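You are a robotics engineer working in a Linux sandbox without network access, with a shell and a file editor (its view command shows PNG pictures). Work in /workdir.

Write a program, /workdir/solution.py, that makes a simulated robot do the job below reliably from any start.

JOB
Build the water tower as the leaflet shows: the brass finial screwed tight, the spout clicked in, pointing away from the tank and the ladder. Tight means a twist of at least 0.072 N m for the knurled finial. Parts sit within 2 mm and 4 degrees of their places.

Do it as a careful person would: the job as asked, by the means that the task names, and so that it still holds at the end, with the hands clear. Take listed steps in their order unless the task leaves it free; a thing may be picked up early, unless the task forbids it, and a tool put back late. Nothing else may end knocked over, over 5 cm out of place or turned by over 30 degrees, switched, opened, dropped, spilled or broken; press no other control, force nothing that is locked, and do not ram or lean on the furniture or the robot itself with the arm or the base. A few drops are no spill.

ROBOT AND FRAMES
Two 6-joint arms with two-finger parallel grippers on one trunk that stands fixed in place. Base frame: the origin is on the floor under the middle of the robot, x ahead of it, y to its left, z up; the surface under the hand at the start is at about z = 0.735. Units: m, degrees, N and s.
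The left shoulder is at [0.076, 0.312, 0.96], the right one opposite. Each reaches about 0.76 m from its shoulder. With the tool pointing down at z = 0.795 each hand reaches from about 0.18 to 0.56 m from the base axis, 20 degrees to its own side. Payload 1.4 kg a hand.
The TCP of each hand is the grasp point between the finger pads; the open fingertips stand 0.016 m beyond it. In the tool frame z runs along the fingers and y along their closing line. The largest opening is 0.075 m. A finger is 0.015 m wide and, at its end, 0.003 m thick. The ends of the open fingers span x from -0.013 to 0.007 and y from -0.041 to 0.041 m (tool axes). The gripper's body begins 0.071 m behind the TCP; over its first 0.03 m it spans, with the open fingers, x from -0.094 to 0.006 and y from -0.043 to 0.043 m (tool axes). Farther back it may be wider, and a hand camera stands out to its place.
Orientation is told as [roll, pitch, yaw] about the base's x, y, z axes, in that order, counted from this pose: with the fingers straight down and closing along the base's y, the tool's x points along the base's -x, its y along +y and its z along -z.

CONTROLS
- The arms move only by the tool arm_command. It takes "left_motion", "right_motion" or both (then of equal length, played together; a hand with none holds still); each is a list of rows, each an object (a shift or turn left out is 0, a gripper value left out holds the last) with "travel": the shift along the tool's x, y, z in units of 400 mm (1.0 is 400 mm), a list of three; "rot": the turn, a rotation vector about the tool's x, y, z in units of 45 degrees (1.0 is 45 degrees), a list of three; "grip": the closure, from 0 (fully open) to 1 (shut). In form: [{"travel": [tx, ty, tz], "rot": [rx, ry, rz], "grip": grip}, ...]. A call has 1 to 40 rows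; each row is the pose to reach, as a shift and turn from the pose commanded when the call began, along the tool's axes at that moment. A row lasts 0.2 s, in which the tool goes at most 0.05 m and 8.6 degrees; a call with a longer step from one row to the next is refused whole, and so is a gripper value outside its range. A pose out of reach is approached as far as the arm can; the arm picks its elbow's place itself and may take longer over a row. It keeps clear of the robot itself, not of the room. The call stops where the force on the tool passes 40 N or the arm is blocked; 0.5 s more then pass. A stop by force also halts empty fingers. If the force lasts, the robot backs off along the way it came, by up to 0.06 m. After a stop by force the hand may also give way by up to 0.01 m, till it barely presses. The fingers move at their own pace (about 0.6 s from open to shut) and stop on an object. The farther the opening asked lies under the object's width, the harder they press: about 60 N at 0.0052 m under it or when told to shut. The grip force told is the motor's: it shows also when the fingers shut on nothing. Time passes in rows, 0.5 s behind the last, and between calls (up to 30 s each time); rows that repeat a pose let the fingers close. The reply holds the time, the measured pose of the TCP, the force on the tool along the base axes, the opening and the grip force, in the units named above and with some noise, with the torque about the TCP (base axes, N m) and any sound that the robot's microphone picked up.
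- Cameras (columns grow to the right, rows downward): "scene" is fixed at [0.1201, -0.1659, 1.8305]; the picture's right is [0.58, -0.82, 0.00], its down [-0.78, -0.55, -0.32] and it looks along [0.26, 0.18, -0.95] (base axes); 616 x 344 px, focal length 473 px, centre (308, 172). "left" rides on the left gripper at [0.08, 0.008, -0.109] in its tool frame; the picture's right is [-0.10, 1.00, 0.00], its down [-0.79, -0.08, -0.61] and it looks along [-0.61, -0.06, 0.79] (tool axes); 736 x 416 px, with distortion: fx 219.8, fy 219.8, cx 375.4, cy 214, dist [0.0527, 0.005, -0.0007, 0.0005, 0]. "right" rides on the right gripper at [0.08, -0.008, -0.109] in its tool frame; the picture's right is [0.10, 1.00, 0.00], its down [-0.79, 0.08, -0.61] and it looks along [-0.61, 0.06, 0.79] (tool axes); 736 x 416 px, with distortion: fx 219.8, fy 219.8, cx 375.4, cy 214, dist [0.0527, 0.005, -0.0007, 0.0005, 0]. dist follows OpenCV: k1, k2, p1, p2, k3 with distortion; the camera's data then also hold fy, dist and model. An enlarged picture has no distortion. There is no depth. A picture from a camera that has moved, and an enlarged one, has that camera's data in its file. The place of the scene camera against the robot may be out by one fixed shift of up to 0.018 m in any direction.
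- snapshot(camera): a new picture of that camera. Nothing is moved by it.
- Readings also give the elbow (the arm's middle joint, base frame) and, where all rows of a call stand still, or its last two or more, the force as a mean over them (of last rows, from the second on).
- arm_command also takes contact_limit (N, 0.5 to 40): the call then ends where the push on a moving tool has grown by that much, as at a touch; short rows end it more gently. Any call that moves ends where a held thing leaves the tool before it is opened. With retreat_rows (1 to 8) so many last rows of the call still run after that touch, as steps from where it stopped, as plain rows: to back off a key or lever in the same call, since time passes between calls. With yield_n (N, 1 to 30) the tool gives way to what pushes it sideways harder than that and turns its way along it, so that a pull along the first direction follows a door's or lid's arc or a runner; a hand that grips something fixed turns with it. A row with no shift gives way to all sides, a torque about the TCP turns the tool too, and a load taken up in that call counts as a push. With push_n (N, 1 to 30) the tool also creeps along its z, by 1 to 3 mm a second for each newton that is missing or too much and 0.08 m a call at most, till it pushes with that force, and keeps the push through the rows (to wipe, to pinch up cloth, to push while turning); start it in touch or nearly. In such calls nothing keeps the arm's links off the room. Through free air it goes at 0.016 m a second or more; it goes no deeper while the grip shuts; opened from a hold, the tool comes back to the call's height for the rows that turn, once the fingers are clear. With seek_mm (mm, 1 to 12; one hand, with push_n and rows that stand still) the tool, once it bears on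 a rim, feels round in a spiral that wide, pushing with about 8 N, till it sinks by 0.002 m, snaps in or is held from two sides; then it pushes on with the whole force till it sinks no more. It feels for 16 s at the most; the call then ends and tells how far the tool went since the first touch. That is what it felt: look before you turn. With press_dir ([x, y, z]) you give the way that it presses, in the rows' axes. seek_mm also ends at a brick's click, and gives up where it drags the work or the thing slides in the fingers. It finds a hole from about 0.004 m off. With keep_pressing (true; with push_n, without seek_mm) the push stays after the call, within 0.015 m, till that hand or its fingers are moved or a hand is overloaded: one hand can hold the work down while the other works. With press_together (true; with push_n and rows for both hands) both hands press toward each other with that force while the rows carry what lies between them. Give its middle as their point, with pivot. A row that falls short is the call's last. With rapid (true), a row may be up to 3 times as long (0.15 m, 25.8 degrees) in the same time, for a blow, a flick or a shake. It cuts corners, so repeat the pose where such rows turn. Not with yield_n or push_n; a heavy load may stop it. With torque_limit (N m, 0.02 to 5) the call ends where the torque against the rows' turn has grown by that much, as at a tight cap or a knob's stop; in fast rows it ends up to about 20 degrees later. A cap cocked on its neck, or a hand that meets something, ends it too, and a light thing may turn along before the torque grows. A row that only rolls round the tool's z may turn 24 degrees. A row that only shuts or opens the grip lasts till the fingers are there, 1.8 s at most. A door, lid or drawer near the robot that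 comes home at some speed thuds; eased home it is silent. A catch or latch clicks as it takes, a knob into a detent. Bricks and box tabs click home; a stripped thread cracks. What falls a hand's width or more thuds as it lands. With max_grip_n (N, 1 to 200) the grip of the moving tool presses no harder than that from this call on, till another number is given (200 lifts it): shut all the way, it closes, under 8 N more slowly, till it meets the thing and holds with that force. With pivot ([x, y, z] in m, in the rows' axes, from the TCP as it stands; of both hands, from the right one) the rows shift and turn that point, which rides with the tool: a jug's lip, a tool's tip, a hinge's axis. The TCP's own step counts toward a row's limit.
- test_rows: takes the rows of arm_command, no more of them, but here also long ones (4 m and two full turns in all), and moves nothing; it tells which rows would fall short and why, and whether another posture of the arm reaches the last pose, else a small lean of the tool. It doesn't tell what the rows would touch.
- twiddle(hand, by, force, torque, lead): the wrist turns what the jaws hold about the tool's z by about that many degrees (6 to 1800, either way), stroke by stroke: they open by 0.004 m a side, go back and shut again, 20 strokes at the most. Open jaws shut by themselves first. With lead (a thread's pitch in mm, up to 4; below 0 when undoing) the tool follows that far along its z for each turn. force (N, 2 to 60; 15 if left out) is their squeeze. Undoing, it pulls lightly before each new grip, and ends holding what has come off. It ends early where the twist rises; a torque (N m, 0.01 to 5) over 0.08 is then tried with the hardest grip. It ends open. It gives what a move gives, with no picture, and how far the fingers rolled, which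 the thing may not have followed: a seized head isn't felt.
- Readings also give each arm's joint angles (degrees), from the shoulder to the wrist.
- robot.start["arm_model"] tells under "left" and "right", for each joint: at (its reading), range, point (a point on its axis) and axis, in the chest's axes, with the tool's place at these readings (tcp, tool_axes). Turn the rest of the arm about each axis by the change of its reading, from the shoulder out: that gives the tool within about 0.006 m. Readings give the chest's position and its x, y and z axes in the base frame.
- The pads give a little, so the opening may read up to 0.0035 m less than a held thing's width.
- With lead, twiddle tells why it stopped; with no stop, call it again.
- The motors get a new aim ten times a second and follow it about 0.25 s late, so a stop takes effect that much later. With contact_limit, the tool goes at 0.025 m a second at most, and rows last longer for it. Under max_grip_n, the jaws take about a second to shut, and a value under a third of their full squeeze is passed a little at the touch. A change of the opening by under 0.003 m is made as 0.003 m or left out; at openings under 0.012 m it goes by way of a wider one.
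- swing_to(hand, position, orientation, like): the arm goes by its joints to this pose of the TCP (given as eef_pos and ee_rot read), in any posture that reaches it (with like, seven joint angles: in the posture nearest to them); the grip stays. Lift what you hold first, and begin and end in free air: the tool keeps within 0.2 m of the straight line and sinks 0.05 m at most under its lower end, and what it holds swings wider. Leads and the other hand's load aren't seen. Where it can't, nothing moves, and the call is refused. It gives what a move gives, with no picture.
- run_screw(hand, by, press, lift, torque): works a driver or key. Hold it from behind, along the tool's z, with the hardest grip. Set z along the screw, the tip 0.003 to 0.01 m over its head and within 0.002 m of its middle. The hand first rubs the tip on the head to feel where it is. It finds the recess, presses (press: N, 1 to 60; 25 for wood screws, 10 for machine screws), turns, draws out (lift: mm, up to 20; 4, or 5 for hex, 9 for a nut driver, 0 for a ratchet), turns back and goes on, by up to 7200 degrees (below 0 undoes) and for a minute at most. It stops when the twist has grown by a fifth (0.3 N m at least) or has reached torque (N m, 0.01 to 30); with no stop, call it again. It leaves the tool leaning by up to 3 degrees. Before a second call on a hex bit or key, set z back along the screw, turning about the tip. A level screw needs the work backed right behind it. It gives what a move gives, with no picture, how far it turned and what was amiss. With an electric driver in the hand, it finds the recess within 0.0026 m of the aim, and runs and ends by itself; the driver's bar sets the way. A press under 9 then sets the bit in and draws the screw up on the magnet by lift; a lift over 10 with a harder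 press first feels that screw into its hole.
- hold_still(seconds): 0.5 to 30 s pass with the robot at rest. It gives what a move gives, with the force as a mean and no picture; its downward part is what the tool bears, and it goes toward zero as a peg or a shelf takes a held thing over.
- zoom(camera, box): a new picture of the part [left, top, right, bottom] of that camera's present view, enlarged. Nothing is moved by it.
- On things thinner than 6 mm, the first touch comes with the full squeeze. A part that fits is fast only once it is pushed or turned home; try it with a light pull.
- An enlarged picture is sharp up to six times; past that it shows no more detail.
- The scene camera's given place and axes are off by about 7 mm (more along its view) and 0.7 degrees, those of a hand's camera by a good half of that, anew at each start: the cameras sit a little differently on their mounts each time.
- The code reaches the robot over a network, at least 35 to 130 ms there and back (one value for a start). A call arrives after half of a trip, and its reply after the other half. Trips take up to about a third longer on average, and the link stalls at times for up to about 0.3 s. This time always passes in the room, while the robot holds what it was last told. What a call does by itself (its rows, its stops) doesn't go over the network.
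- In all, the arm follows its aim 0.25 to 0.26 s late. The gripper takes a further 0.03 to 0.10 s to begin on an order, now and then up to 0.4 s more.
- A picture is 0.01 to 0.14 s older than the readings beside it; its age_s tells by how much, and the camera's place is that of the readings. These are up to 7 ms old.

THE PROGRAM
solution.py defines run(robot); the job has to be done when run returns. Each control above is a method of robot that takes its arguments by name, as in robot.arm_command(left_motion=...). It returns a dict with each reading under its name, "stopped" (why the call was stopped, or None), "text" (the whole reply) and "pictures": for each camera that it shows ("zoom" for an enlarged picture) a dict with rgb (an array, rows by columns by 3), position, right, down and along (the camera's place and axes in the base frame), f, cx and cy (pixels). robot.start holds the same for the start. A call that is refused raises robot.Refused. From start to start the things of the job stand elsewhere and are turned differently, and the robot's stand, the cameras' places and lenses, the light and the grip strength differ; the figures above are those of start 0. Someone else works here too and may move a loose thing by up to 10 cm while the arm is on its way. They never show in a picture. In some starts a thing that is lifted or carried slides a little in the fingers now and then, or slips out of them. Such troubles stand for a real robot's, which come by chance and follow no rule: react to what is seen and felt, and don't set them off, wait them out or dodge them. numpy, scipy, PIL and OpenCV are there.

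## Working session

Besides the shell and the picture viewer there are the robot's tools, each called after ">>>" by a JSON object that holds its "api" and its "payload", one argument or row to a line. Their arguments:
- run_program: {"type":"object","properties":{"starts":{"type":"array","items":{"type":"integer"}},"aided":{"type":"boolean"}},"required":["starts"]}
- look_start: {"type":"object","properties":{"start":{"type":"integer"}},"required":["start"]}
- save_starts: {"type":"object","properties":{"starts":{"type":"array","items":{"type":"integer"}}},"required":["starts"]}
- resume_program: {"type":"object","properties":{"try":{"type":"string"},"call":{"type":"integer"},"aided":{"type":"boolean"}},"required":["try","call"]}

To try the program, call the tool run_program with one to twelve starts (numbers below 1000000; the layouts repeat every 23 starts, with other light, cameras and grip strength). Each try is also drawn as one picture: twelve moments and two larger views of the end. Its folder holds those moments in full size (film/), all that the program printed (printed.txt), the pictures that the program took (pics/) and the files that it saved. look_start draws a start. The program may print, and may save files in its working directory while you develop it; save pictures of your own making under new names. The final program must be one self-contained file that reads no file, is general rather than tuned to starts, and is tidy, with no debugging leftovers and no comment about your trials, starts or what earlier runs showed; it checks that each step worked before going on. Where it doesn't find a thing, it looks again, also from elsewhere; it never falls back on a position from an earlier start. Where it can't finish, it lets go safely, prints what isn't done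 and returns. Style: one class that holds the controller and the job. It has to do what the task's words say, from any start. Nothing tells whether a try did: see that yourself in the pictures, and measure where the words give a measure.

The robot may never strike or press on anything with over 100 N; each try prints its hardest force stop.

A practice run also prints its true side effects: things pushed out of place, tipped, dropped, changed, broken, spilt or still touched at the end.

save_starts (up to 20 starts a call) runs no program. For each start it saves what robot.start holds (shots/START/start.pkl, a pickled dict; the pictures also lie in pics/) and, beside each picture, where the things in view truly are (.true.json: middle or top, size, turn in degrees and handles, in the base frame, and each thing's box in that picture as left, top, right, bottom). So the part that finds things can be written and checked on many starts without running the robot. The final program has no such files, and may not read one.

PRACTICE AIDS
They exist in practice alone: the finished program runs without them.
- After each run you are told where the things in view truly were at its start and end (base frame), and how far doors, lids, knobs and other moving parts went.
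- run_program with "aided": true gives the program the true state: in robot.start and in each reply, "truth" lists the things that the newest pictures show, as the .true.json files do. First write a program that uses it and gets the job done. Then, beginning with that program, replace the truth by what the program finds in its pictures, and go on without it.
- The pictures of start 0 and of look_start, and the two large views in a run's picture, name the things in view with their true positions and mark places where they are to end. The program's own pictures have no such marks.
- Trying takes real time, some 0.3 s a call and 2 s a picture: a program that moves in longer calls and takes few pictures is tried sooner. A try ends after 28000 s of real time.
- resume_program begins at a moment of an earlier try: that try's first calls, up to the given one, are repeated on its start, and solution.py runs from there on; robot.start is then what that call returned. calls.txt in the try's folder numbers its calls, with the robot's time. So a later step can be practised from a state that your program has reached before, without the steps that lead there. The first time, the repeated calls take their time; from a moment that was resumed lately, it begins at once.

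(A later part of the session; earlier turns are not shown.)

```bash
cd /workdir && cat debug.py dev.py offline.py t17.py t20.py mont.py; ls runs shots
```

```text
from dev import *
import dev, traceback
from offline import desc, true_pose
LOG=[]
class Tap:
    "records the robot's calls"
    def __init__(s,robot): s.r=robot; s.start=robot.start; s.Refused=robot.Refused; s.n=0; s.last=robot.start; s.pics=0
    def __getattr__(s,name):
        def call(**kw):
            r=getattr(s.r,name)(**kw); s.n+=1
            if name in('snapshot','zoom'): s.pics+=1
            else: s.last=r
            if r.get('truth'): s.truth=r['truth']
            for l in r['text'].split('\n'):
                if any(w in l.lower() for w in('sound','click','thud','crack','hear')): print('   SOUND',s.n,l[:200])
            return r
        return call
_fit=dev.fit
CUR=SimpleNamespace(b=None,k=0,f=None)
def say(*a):
    CUR.f.write(f'[{CUR.b.robot.n}] '+' '.join(str(x) for x in a)+'\n'); CUR.f.flush()
def tapfit(views,things,centre,cov,blockers=(),**kw):
    f=_fit(views,things,centre,cov,blockers,**kw)
    if CUR.b is not None:
        who=[fr.name for fr in traceback.extract_stack()[:-1] if fr.name!='fit_part' and not fr.name.startswith('<')][-1]
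        say('  fit',who,f'{f.share:.2f}/{f.count}',(f.step/U6).round(1),'sd',(np.sqrt(np.diag(f.cov))/U6).round(1))
        if who not in('look','identify') or (who=='look')==(f.share<0.5):
          for v,e in views:
            im=draw(v,e,[(b,f.motion@p) for b,p in things],blockers)
            cv2.putText(im,f'{f.share:.2f}',(3,34),0,0.5,(0,255,255),1)
            CUR.k+=1; cv2.imwrite(f'fits/{CUR.b.robot.n:04d}_{CUR.k:03d}_{who}.jpg',im,[1,88])
    return f
dev.fit=tapfit
def ps(T): return f"({T[0,3]*1000:.1f},{T[1,3]*1000:.1f},{T[2,3]*1000:.1f};r{(rotvec(T[:3,:3])/DEG).round(1)})"
class Dbg(TowerBuilder):
    def __init__(s,robot):
        os.makedirs('fits',exist_ok=True); os.makedirs('states',exist_ok=True); CUR.f=open('log.txt','w')
        if 'arm_model' in robot.start and robot.start['clock']==0 or not os.path.exists('/workdir/resume.pkl'):
            super().__init__(Tap(robot))
        else:
            s.__dict__.update(pickle.load(open('/workdir/resume.pkl','rb'))); s.robot=Tap(robot); s.robot.n=s.calls
            for p in s.parts: p.kind=KINDS[p.kind]
        CUR.b=s
    def save(s,tag):
        d={k:v for k,v in s.__dict__.items() if k!='robot'}; d['calls']=s.robot.n
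        for p in s.parts: p.kind=p.kind.name
        pickle.dump(d,open(f'states/{s.robot.n:04d}_{tag}.pkl','wb'))
        for p in s.parts: p.kind=KINDS[p.kind]
    def play(s,hand,aims,**kw):
        who=[fr.name for fr in traceback.extract_stack()[:-1] if fr.name not in('glide','play') and not fr.name.startswith('<')][-1]
        try: return super().play(hand,aims,**kw)
        finally:
            LOG.append((hand.name,backward(hand.links,hand.aim[None])[0],hand.q,hand.force,hand.torque))
            say(who,hand.name[0],f'n{len(aims)} lag',(gap(hand.aim,hand.read)/U6).round(1),'F',hand.force,f'w{hand.width*1000:.1f}',('part '+ps(s.held_pose(hand))) if hand.part else 'tcp '+str((s.tool(hand)[:3,3]/MM).round(1)))
    def plan(s,part,relays=False):
        if not relays: s.save('plan_'+part.kind.name)
        t=time.time(); r=super().plan(part,relays)
        if not relays: say('PLAN',part.kind.name,r[0].name,'put' if r[0].part else 'take',desc(r[2]),ps(r[1].pose),f'w{r[3]*1000:.0f} {time.time()-t:.1f}s')
        return r
    def report(s,tag):
        print(tag,'calls',s.robot.n,'pics',s.robot.pics,'clock',s.robot.last['clock'],'O',(-s.stand[:3,3]).round(3))
        print(' '.join(f'{p.kind.name}'+('*' if p.fitted else '')+('?' if p.pose is None else ps(p.pose)) for p in s.parts))
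import glob, pickle, sys, os, time, json
from build import source
import linecache
_S=source(); linecache.cache['<all>']=(len(_S),None,_S.splitlines(True),'<all>'); exec(compile(_S,'<all>','exec'),globals())
from mont import mont
np.set_printoptions(precision=3,suppress=True,linewidth=170)
def draw(view,eye,things,blockers=(),scale=1,col=(0,255,0),im=None,crop=None,gamma=0.75):
    if im is None:
        im=(255*(np.clip(view.image[...,::-1],0,255)/255)**gamma).astype(np.uint8)
        im=cv2.resize(im,None,fx=scale,fy=scale,interpolation=cv2.INTER_CUBIC)
    e=outline(view,eye,things,blockers,limit=1500,spacing=5/scale)
    for u in e.pixels:
        c=(u+0.5)*scale-0.5
        if scale>1: cv2.circle(im,(int(round(c[0]*16)),int(round(c[1]*16))),12,col,-1,cv2.LINE_AA,4)
        else: im[int(round(c[1])),int(round(c[0]))]=col
    if crop is not None and len(e.pixels):
        lo=np.maximum((e.pixels.min(0)-crop)*scale,0).astype(int); hi=((e.pixels.max(0)+crop)*scale).astype(int)
        im=im[lo[1]:hi[1],lo[0]:hi[0]]
    return im
def fitcam(views,eye,things,cov,blockers=(),**kw):
    f=fit([(v,eye) for v in views],things,eye[:3,3],cov,blockers,**kw)
    return inv(f.motion)@eye,f
def ortho(view,eye,frame,xr,yr,res,grid=10,gamma=0.7):
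    "rectified picture of plane z=0 of frame; mm"
    xs=np.arange(xr[0],xr[1],res);ys=np.arange(yr[0],yr[1],res)
    X,Y=np.meshgrid(xs,ys); P=np.stack([X,Y,0*X],-1)*MM
    im=sample(view.image,project(view,carry(inv(eye)@frame,P)))
    im=(255*(np.clip(im[...,::-1],0,255)/255)**gamma).astype(np.uint8).copy()
    o=im.copy()
    for g in range(int(np.ceil(xr[0]/grid))*grid,int(xr[1]),grid):
        c=int(round((g-xr[0])/res)); cv2.line(o,(c,0),(c,len(ys)),(255,255,255),1); cv2.putText(im,str(g),(c+1,10),0,0.33,(0,0,255),1)
    for g in range(int(np.ceil(yr[0]/grid))*grid,int(yr[1]),grid):
        c=int(round((g-yr[0])/res)); cv2.line(o,(0,c),(len(xs),c),(255,255,255),1); cv2.putText(im,str(g),(1,c-1),0,0.33,(0,0,255),1)
    return cv2.addWeighted(im,0.72,o,0.28,0)
from scipy.spatial import cKDTree
def bundle(build,par,free,views,eyes,covs=None,iters=5,blockers=None,verbose=True,share=None):
    """build(par)->things. views: list of lists of pictures sharing an eye. Fits params and the eyes."""
    par=dict(par); eyes=[e.copy() for e in eyes]; eyes0=[e.copy() for e in eyes]
    for it in range(iters):
        TH=build(par); ALT=[build({**par,k:par[k]+0.05}) for k in free]
        n=len(free); N=n+6*len(eyes); H=np.eye(N)*1e-6; g=np.zeros(N); H[:n,:n]+=np.eye(n)*0.5; ss=[]
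        for j,(vs,eye) in enumerate(zip(views,eyes)):
            bl=blockers(j,eye) if blockers else ()
            for v in vs:
                th,alt=(TH[v.key],[a[v.key] for a in ALT]) if isinstance(TH,dict) else (TH,ALT)
                e=outline(v,eye,th,bl,limit=900,spacing=2)
                if len(e.points)<5: continue
                w,s=edge_candidates(v,e,8)
                wd=max(0.8,3*0.6**it)
                lk=s*np.exp(-0.5*(w/wd)**2); k=lk.argmax(1); r=w[np.arange(len(k)),k]; wt=lk.max(1)
                Jm=np.zeros((len(r),N)); Jm[:,n+6*j:n+6*j+6]=-edge_rates(v,eye,e,eye[:3,3])[:,:6]
                P0=np.vstack([carry(f,b.points) for b,f in th]); idx=cKDTree(P0).query(e.points)[1]
                for a,t2 in enumerate(alt):
                    P1=np.vstack([carry(f,b.points) for b,f in t2])
                    if len(P1)==len(P0): Q=P1[idx]
                    else:
                        T0=np.vstack([b.tangents@f[:3,:3].T for b,f in th])[idx]; T1=np.vstack([b.tangents@f[:3,:3].T for b,f in t2])
                        i2=cKDTree(np.c_[P1,np.abs(T1)*0.005]).query(np.c_[e.points,np.abs(T0)*0.005])[1]; Q=P1[i2]
                        d=Q-e.points; Q=Q-T0*(d*T0).sum(1)[:,None]
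                    Jm[:,a]=((project(v,carry(inv(eye),Q))-e.pixels)*e.normals).sum(1)/0.05
                H+=Jm.T@(Jm*wt[:,None]); g+=Jm.T@(wt*r); ss.append((round(float((wt>0.25).mean()),2),round(float(np.sqrt((wt*r*r).sum()/wt.sum())),2)))
            c=spread(8,3) if covs is None else covs[j]
            sl=slice(n+6*j,n+6*j+6); K=np.linalg.inv(c); H[sl,sl]+=K; g[sl]+=K@gap(eye,eyes0[j])
        d=np.linalg.solve(H,g); C=np.linalg.inv(H)
        for a,k in enumerate(free): par[k]+=d[a]
        eyes=[nudge(e,d[n+6*j:n+6*j+6]) for j,e in enumerate(eyes)]
    if verbose:
        print(' '.join(f'{k}={par[k]:.2f}({np.sqrt(C[a,a]):.2f})' for a,k in enumerate(free))); print(ss)
    return par,eyes
U6=np.array([MM,MM,MM,DEG,DEG,DEG])
NAMES={'boarded pipe shaft':'shaft','timber leg':'leg','plank deck':'deck','stave tank':'tank','conical roof':'roof','ladder':'ladder','knurled finial':'finial','filler spout':'spout'}
def truth_of(i):
    t={}
    for c in ('scene','left','right'):
        for th in json.load(open(f'/workdir/shots/{i}/pics/000_{c}.true.json'))['things']:
            if th['name'] in NAMES: t[(NAMES[th['name']],tuple(th['centre']))]=th
    lad=[c for (n,c) in t if n=='ladder'][0]
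    O=np.array([lad[0]+0.055,lad[1]-0.3,0.744])
    return O,[(n,np.array(c)-O,th['yaw'],th['tilt']) for (n,c),th in t.items()]
from dev import *
def true_pose(n,c,yaw,tilt):
    P=shift(*c)@spin(EZ,yaw)
    if n=='spout': return P@shift(0.0155,0.022)@pose(np.c_[EZ,-EX,-EY])
    if n=='finial': return settled(KINDS[n],P@shift(0,0.0125)@pose(np.c_[EX,EZ,-EY]))
    z=-0.009 if c[2]<0.025 and n=='shaft' else 0
    return shift(c[0],c[1],z)@spin(EZ,yaw+(90 if n=='deck' else 0))
def make(i):
    s=pickle.load(open(f'shots/{i}/start.pkl','rb')); O,T=truth_of(i)
    b=TowerBuilder(SimpleNamespace(start=s)); b.stand=shift(*-O)
    for n,c,y,t in T:
        if n not in('leg','ladder'): b.named(n).pose=true_pose(n,c,y,t)
    for h in b.hands.values():
        side=1 if h.name=='left' else -1
        h.q=backward(h.links,(shift(0.25,side*0.47,1.0)@leaning(side*40,15))[None])[0]
    return b
def desc(T):
    az=heading(np.cross(T[:3,1],EZ)); a=np.array([np.cos(az*DEG),np.sin(az*DEG),0])
    return f"az{az:.0f}/t{np.arctan2(T[:3,2]@a,-T[2,2])/DEG:.0f}"+(f"/l{np.arcsin(T[2,1])/DEG:.0f}" if abs(T[2,1])>0.05 else '')
def simulate(b,only=None):
    out=[]
    for p in b.parts:
        t=time.time(); s=''
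        if only is None or p.kind.name in only:
          try:
            for k in range(5):
                h,st,T,w=b.plan(p); h.part=p; h.hold=inv(T)@p.pose; h.span=w
                h2,st,T2,w=b.plan(p); h.part=None; p.pose=T2@h.hold
                s+=f" {h.name[0]}:{desc(T)}>{desc(T2)}"+(f" w{w*1000:.0f}" if p.kind.name in('ladder','spout') else '')+(f" h{inv(h.hold)[2,3]*1000:.0f}" if st.seat else f"@{st.pose[0,3]*1000:.0f},{st.pose[1,3]*1000:.0f}")
                if st.seat: break
          except RuntimeError as e: s+=' FAIL '+str(e)
          out.append(f"{p.kind.name}{s} ({time.time()-t:.0f}s)")
        for h in b.hands.values(): h.part=None
        p.pose=b.seat_of(p) if p.kind.name!='leg' or p.pose[2,3]<0.004 else p.pose; p.fitted=True
    return out
if __name__=='__main__':
    for i in eval(sys.argv[1]):
        b=make(i); print(i,-b.stand[:2,3],' | '.join(simulate(b,sys.argv[2:] or None)),flush=True)
from offline import *
for i in eval(sys.argv[1]):
    b=make(i); out=''
    for p in b.parts[:8]:
        t=time.time()
        try:
          for k in range(5):
            h,st,T,w=b.plan(p); h.part=p; h.hold=inv(T)@p.pose; h.span=w; h.width=w
            h2,st,T2,w=b.plan(p)
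            if st.seat:
                tg=T2@h.hold; q0=h.q; h.q=b.joints(h,backed_off(shift(z=st.rise)@T2,standoff(st)))[0]; t1=time.time()
                e=b.post(h,[shift(z=st.mouths[0]+3*MM-tg[2,3])@tg,tg]); h.q=q0
                out+=f" | {p.kind.name} x{k+1} {h.name[0]}:{desc(T2)} obs {None if e is None else desc(b.tools(b.other(h),e)[0])+' d%.0f'%(1000*np.linalg.norm((b.tools(b.other(h),e)[0]@b.other(h).mount)[:3,3]-tg[:3,3]))} {t1-t:.0f}+{time.time()-t1:.0f}s"
            h.part=None; p.pose=T2@h.hold; h.width=0.075
            if st.seat: break
        except RuntimeError as e: out+=f' | {p.kind.name} FAIL {e}'; p.pose=p.seat
        for h in b.hands.values(): h.part=None
        p.fitted=True
    print(i,-b.stand[:2,3].round(3),out,flush=True)
from debug import *
def load(f):
    b=TowerBuilder.__new__(TowerBuilder); b.__dict__.update(pickle.load(open(f,'rb')))
    for p in b.parts: p.kind=KINDS[p.kind]
    return b
if __name__=='__main__':
  for f,hn,foot,lag,F in [('0515_plan_roof','right',shift(0,0,.156)@spin(EZ,15),[7.9,4.8,10.2,1.5,-2.2,-.1],[1.4,-.1,8.6]),
                        ('0515_plan_roof','right',shift(0,0,.156)@spin(EZ,15),[2.9,2,6.5,.7,-1,-.3],[-.8,-.7,4.5]),
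                        ('0272_plan_leg','left',shift(-.021,.023,.012),[5.7,-1.5,6.3,0,-1.5,.5],[-2.8,-1.1,6.7]),
                        ('0272_plan_leg','left',shift(-.021,.023,.012),[3,0,5.7,-.1,-1.5,.4],[-5.7,4.8,7.3]),
                        ('0097_plan_shaft','right',shift(0,0,.012)@spin(EZ,-90),[1.8,-.7,5.8,-.5,-1,-.5],[-11,-1.7,10.2]),
                        ('0375_plan_deck','right',shift(-.027,-.216,0)@spin(EZ,-165),[-.7,1,3.8,.1,.5,0],[-.9,.5,10.8])]:
    b=load(f'runs/013_start8/states/{f}.pkl'); h=b.hands[hn]
    q=b.joints(h,foot@inv(h.hold)); T,P,A=forward(h.links,q); T,P,A=T[0],P[0],A[0]
    J=np.c_[np.cross(A,T[:3,3]-P),A].T
    dq=np.linalg.solve(J,np.array(lag)*U6); ft=(T@h.hold)[:3,3]
    Jf=np.cross(A,ft-P).T
    print(f,desc(T),'dq',(dq/DEG).round(2),'tau',(Jf.T@F).round(2))
    print('   ',*[ (lambda d:(d/d[2]).round(2))(Jf@(np.array([1,1,1,r,r,r])*(Jf.T@EZ))) for r in (1,2,4,8)])
import cv2, glob, numpy as np, sys
def mont(fs,cols=2,out='/workdir/view/a.png',scale=1.0,gamma=1.0):
    ims=[cv2.imread(f) if isinstance(f,str) else f for f in fs]
    if scale!=1: ims=[cv2.resize(i,None,fx=scale,fy=scale,interpolation=cv2.INTER_AREA if scale<1 else cv2.INTER_CUBIC) for i in ims]
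    H=max(i.shape[0] for i in ims);W=max(i.shape[1] for i in ims)
    ims=[cv2.copyMakeBorder(i,0,H-i.shape[0],0,W-i.shape[1],0) for i in ims]
    for i,f in zip(ims,fs):
        if isinstance(f,str): cv2.putText(i,f.split('/')[-1][:-4],(3,14),0,0.5,(0,255,255),1)
    while len(ims)%cols: ims.append(ims[0]*0)
    im=np.vstack([np.hstack(ims[k:k+cols]) for k in range(0,len(ims),cols)])
    if gamma!=1: im=(255*(im/255.)**gamma).astype(np.uint8)
    cv2.imwrite(out,im)
if __name__=='__main__':
    a=sys.argv[1:]; kw={}
    while a and '=' in a[0]:
        k,v=a.pop(0).split('='); kw[k]=v if k=='out' else eval(v)
    mont(a,**kw)
runs:
003_start2
004_start2
005_start0
006_start0
007_start0
008_start0
008_start3
009_start0
009_start3
009_start5
010_start0
010_start3
011_start3
012_start3
013_start0
013_start3
013_start5
013_start8
014_start0
014_start3
014_start5
014_start8

shots:
0
1
10
11
12
13
14
15
16
17
18
19
2
20
21
22
23
24
25
3
4
46
5
6
7
8
9
```

```bash
cd /workdir && cat exp2.py; cat solution.py | head -30; ls runs/013_start8 runs/013_start8/states; ls start0/pics
```

```text
from debug import *
class Exp(Dbg):
    def seen_z(s,h,target):
        w=s.other(h); part=h.part
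        v,_=s.register(w,s.around(part,target),True)
        f=fit_part([v],part.kind,shift(z=2.5*MM)@target,spread((0.6,0.6,3),(1,1,2)),s.blockers([part])+[(BASE,BOARD_FRAME,0.0)])
        return f.pose[2,3]/MM
    def cage(s,h,target,rim,ry,rx):
        s.lower(h,14*MM); s.set_jaws(h,21*MM); out=[]
        aim=s.aimed(h); side=aim[:3,1]; ahead=np.cross(side,EZ)
        for k in range(5):
            z=s.seen_z(h,target)
            if z<10: break
            s.glide(h,[shift(*(ry*np.sin(t)*side+rx*(-1)**k*np.cos(t)*ahead)*MM)@aim for t in np.linspace(0,2*np.pi,13)]+[aim],1.2*MM)
        else: k=9
        s.glide(h,[shift(z=(z-14)*MM)@aim]); s.set_jaws(h,0)
        return k
    def plug_in(s,h,target,mouth,at_tower,on_rod):
        rim=shift(z=mouth-target[2,3])@target
        if s.count.get(h.part.kind.name): return super().plug_in(h,target,mouth,at_tower,on_rod)
        s.count[h.part.kind.name]=1
        V=[('cage',3.0,2.0),(1.2,0.6,1.0,3,4),(2.0,0.8,1.2,4,4)] if on_rod else [(4,1.5,1.0,3,4),(4,1.5,0.5,2,3)]
        res={v:[] for v in V}; cs=list(s.leans(h,target,4.0)); print(h.name,desc(s.tool(h)),[(c[:2].round(),l) for c,l in cs])
        for r in range(4):
            for v in V:
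                s.lower(h,mouth+5*MM,4*MM); s.steer(h,shift(z=5*MM)@rim,True)
                if v[0]=='cage': res[v].append(s.cage(h,target,rim,*v[1:]))
                else:
                    c,l=cs[r%2 if on_rod else r]
                    s.slide_in(h,rim,c,v[0] if on_rod else l,*v[1:]); z=s.held_pose(h)[2,3]/MM; F=h.force
                    s.glide(h,[s.tool(h)]); res[v].append(f'{z:.1f}/{s.seen_z(h,target):.1f}/F{np.linalg.norm(F):.0f}')
                say('TRIAL',v,res[v][-1])
        for v in V: print(v,*res[v])
        return super().plug_in(h,target,mouth,at_tower,on_rod)
import sys; sys.path.insert(0,'/workdir')
from exp2 import *
def run(robot):
    b=Exp(robot); b.count={}
    try:
        if not hasattr(b,'calls'): b.survey()
        for p in b.parts[:2]: b.install(p)
    except Exception: traceback.print_exc(limit=-3,file=sys.stdout)
    b.save('end')
runs/013_start8:
calls.txt
film
film.png
fits
log.txt
pics
printed.txt
solution.py
states

runs/013_start8/states:
0081_plan_shaft.pkl
0097_plan_shaft.pkl
0158_plan_leg.pkl
0173_plan_leg.pkl
0210_plan_leg.pkl
0226_plan_leg.pkl
0259_plan_leg.pkl
0272_plan_leg.pkl
0313_plan_leg.pkl
0327_plan_leg.pkl
0362_plan_deck.pkl
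0375_plan_deck.pkl
0387_plan_deck.pkl
0403_plan_deck.pkl
0459_plan_tank.pkl
0471_plan_tank.pkl
0499_plan_roof.pkl
0515_plan_roof.pkl
0577_end.pkl
000_left.json
000_left.png
000_right.json
000_right.png
000_scene.json
000_scene.png
```

View /workdir/start0/pics/000_scene.png

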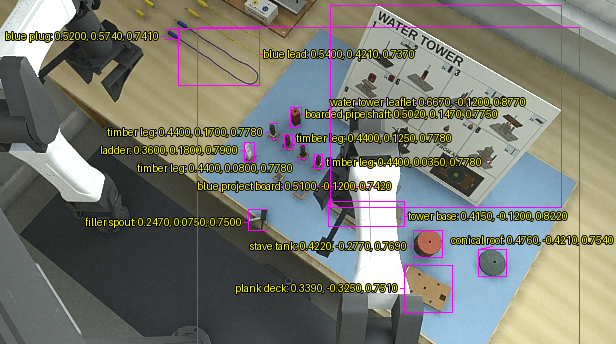

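```bash
cd /workdir && cat runs/013_start8/printed.txt | cut -c1-600 | tail -30; tail -5 runs/013_start8/calls.txt | cut -c1-200; ls view | head -50; ls runs/013_start8/film
```

```text
survey calls 81 pics 49 clock 149.9 O [ 0.477 -0.024  0.744]
shaft(-82.4,174.1,1.1;r[-0.  -0.3 -0.9]) leg(25.0,155.0,0.0;r[0. 0. 0.]) leg(25.0,200.0,0.0;r[0. 0. 0.]) leg(25.0,245.0,0.0;r[0. 0. 0.]) leg(25.0,290.0,0.0;r[0. 0. 0.]) deck(-123.6,-164.4,2.4;r[ -0.    0.1 141.2]) tank(-124.5,-333.1,0.3;r[0.1 0.4 1.4]) roof(116.1,-272.5,2.5;r[-0.4  0.   0.2]) finial(114.2,-157.8,7.3;r[-83.4 -58.  -84.4]) ladder(-55.0,300.0,0.0;r[0. 0. 0.]) spout(-161.3,4.6,7.8;r[-105.4  -34.1 -106. ])
end calls 577 pics 217 clock 784.5 O [ 0.477 -0.024  0.744]
shaft*(0.1,0.2,7.6;r[ -0.1  -0.  -89.6]) leg*(20.8,23.2,7.9;r[ -0.4   0.2 -90.2]) leg*(21.1,-22.6,7.9;r[ 0.1  0.  90.2]) leg*(-20.7,23.0,8.0;r[-0.1  0.1  0.2]) leg*(-20.8,-23.0,8.0;r[-0.2  0.3 -0.5]) deck*(0.5,-0.3,70.0;r[ 0. -0. -0.]) tank*(-1.0,0.7,79.1;r[ -0.1   0.6 -28. ]) roof*(-0.7,-0.4,129.7;r[ 0.4 -0.2 15.7]) finial(114.2,-157.8,7.3;r[-83.4 -58.  -84.4]) ladder(-55.0,300.0,0.0;r[0. 0. 0.]) spout(-161.3,4.6,7.8;r[-105.4  -34.1 -106. ])
573 781.7 s arm_command
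574 783.1 s arm_command
575 784.5 s arm_command
576 784.6 s zoom
577 784.8 s zoom
a.png
b.png
scenes0.png
scenes1.png
00_0s.png
01_28s.png
02_71s.png
03_94s.png
04_123s.png
05_192s.png
06_240s.png
07_334s.png
08_415s.png
09_521s.png
10_712s.png
11_785s.png
```

View /workdir/runs/013_start8/film.png

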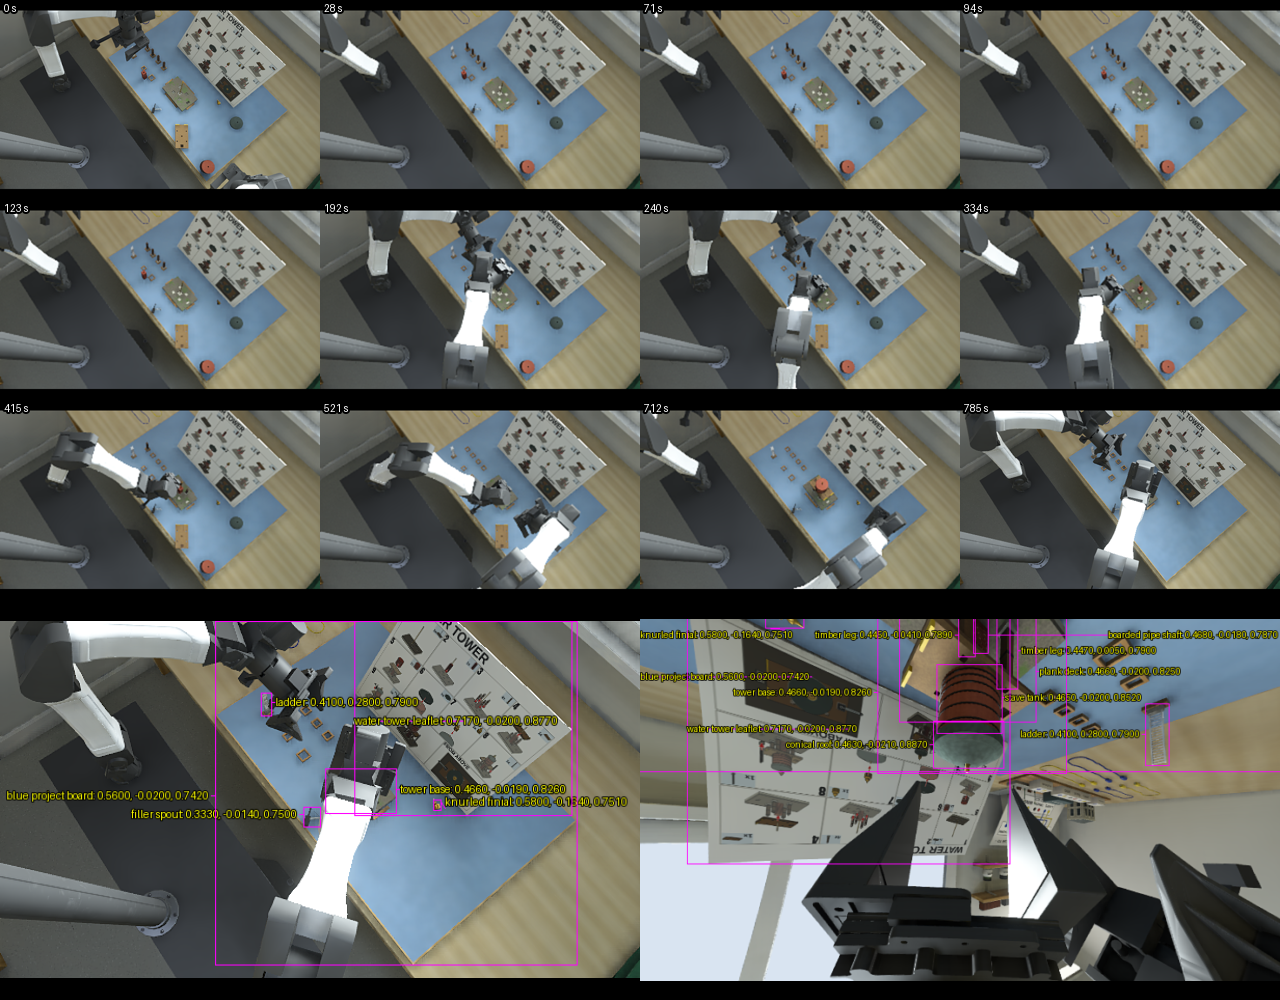

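```bash
cd /workdir && ls runs/003_start2/pics runs/004_start2/pics runs/005_start0/pics | grep png | tr '\n' ' '; cat runs/003_start2/solution.py | head -60
```

```text
000_left.png 000_right.png 000_scene.png 001_zoom.png 002_zoom.png 003_zoom.png 004_zoom.png 005_zoom.png 006_zoom.png 007_zoom.png 008_zoom.png 000_left.png 000_right.png 000_scene.png 002_right.png 003_zoom.png 005_right.png 009_zoom.png 010_zoom.png 011_zoom.png 012_zoom.png 013_zoom.png 014_zoom.png 015_zoom.png 000_left.png 000_right.png 000_scene.png 002_right.png 003_zoom.png 005_right.png 006_zoom.png 009_right.png 010_zoom.png 012_right.png 013_zoom.png 016_right.png 017_zoom.png 020_right.png 021_zoom.png 024_right.png 025_zoom.png 027_right.png 028_zoom.png 030_right.png 031_zoom.png 034_right.png 035_zoom.png 038_right.png 039_zoom.png 041_right.png 042_zoom.png 047_left.png 048_zoom.png 051_left.png 052_zoom.png 054_left.png 055_zoom.png 059_left.png 060_zoom.png 062_left.png 063_zoom.png 067_left.png 068_zoom.png 071_left.png 072_zoom.png 073_scene.png import numpy as np
def run(robot):
    r = robot.zoom(camera="scene", box=[300,0,540,150])
    for b in ([310,0,420,62],[400,0,510,62],[305,45,415,107],[400,60,510,122],[305,80,415,142], [400,85,510,147],[330,140,410,210]):
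        r = robot.zoom(camera="scene", box=b)
    print(r["text"]); print({k:(v if k!='rgb' else v.shape) for k,v in r["pictures"]["zoom"].items()})
```

```bash
cd /workdir && python3 mont.py cols=2 runs/004_start2/pics/01[0-5]_zoom.png && python3 -c "
import cv2; im=cv2.imread('view/a.png'); print(im.shape); cv2.imwrite('view/a.png',cv2.rotate(im,cv2.ROTATE_180))"
```

```text
(1032, 1232, 3)
```

View /workdir/view/a.png

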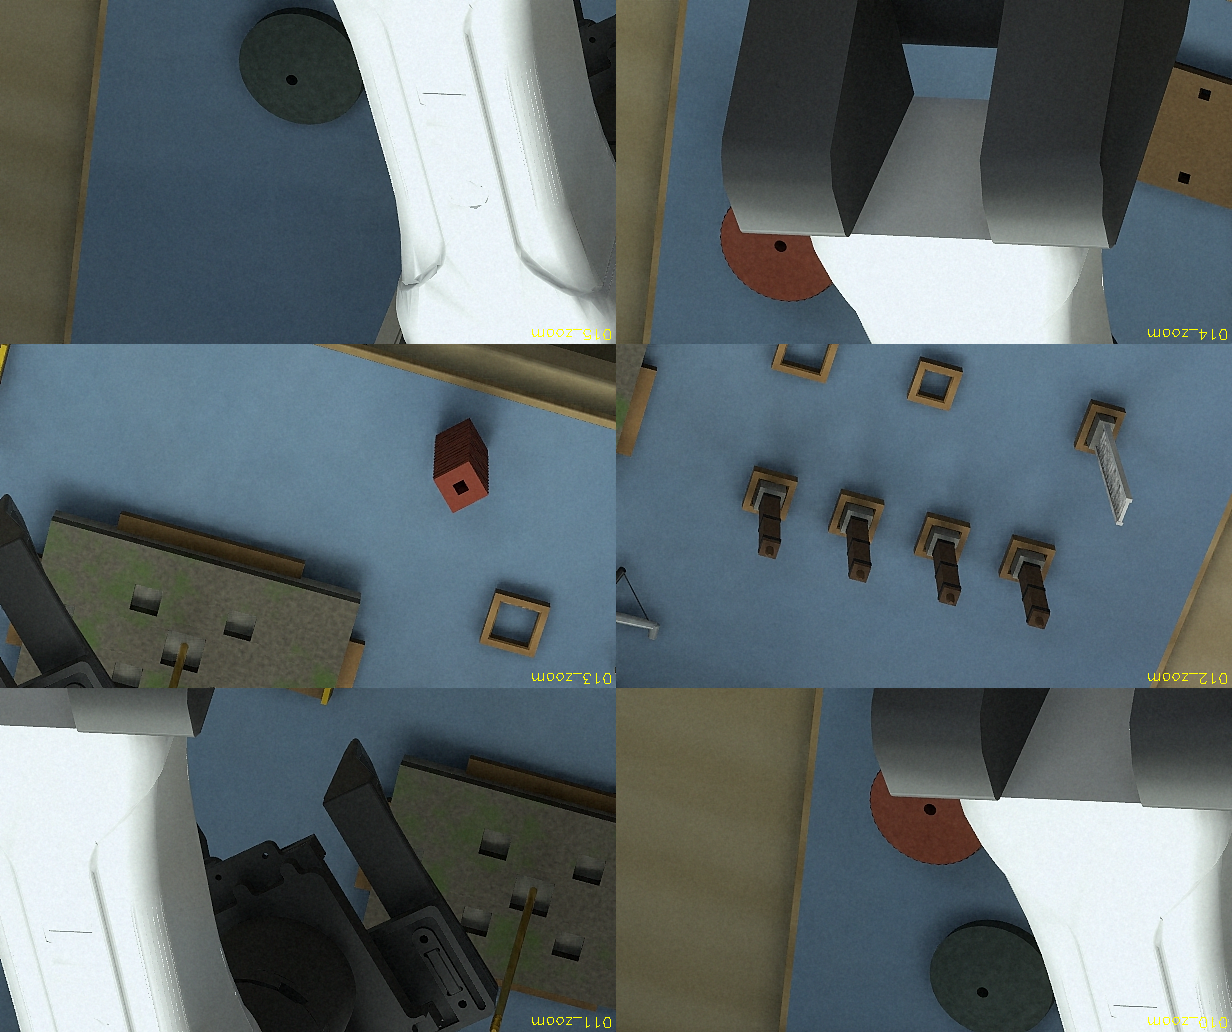

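```bash
cd /workdir && python3 -c "
import cv2; im=cv2.imread('runs/004_start2/pics/003_zoom.png'); print(im.shape); cv2.imwrite('view/a.png',cv2.resize(cv2.rotate(im,cv2.ROTATE_180),None,fx=1.6,fy=1.6,interpolation=cv2.INTER_CUBIC))"
```

```text
(416, 736, 3)
```

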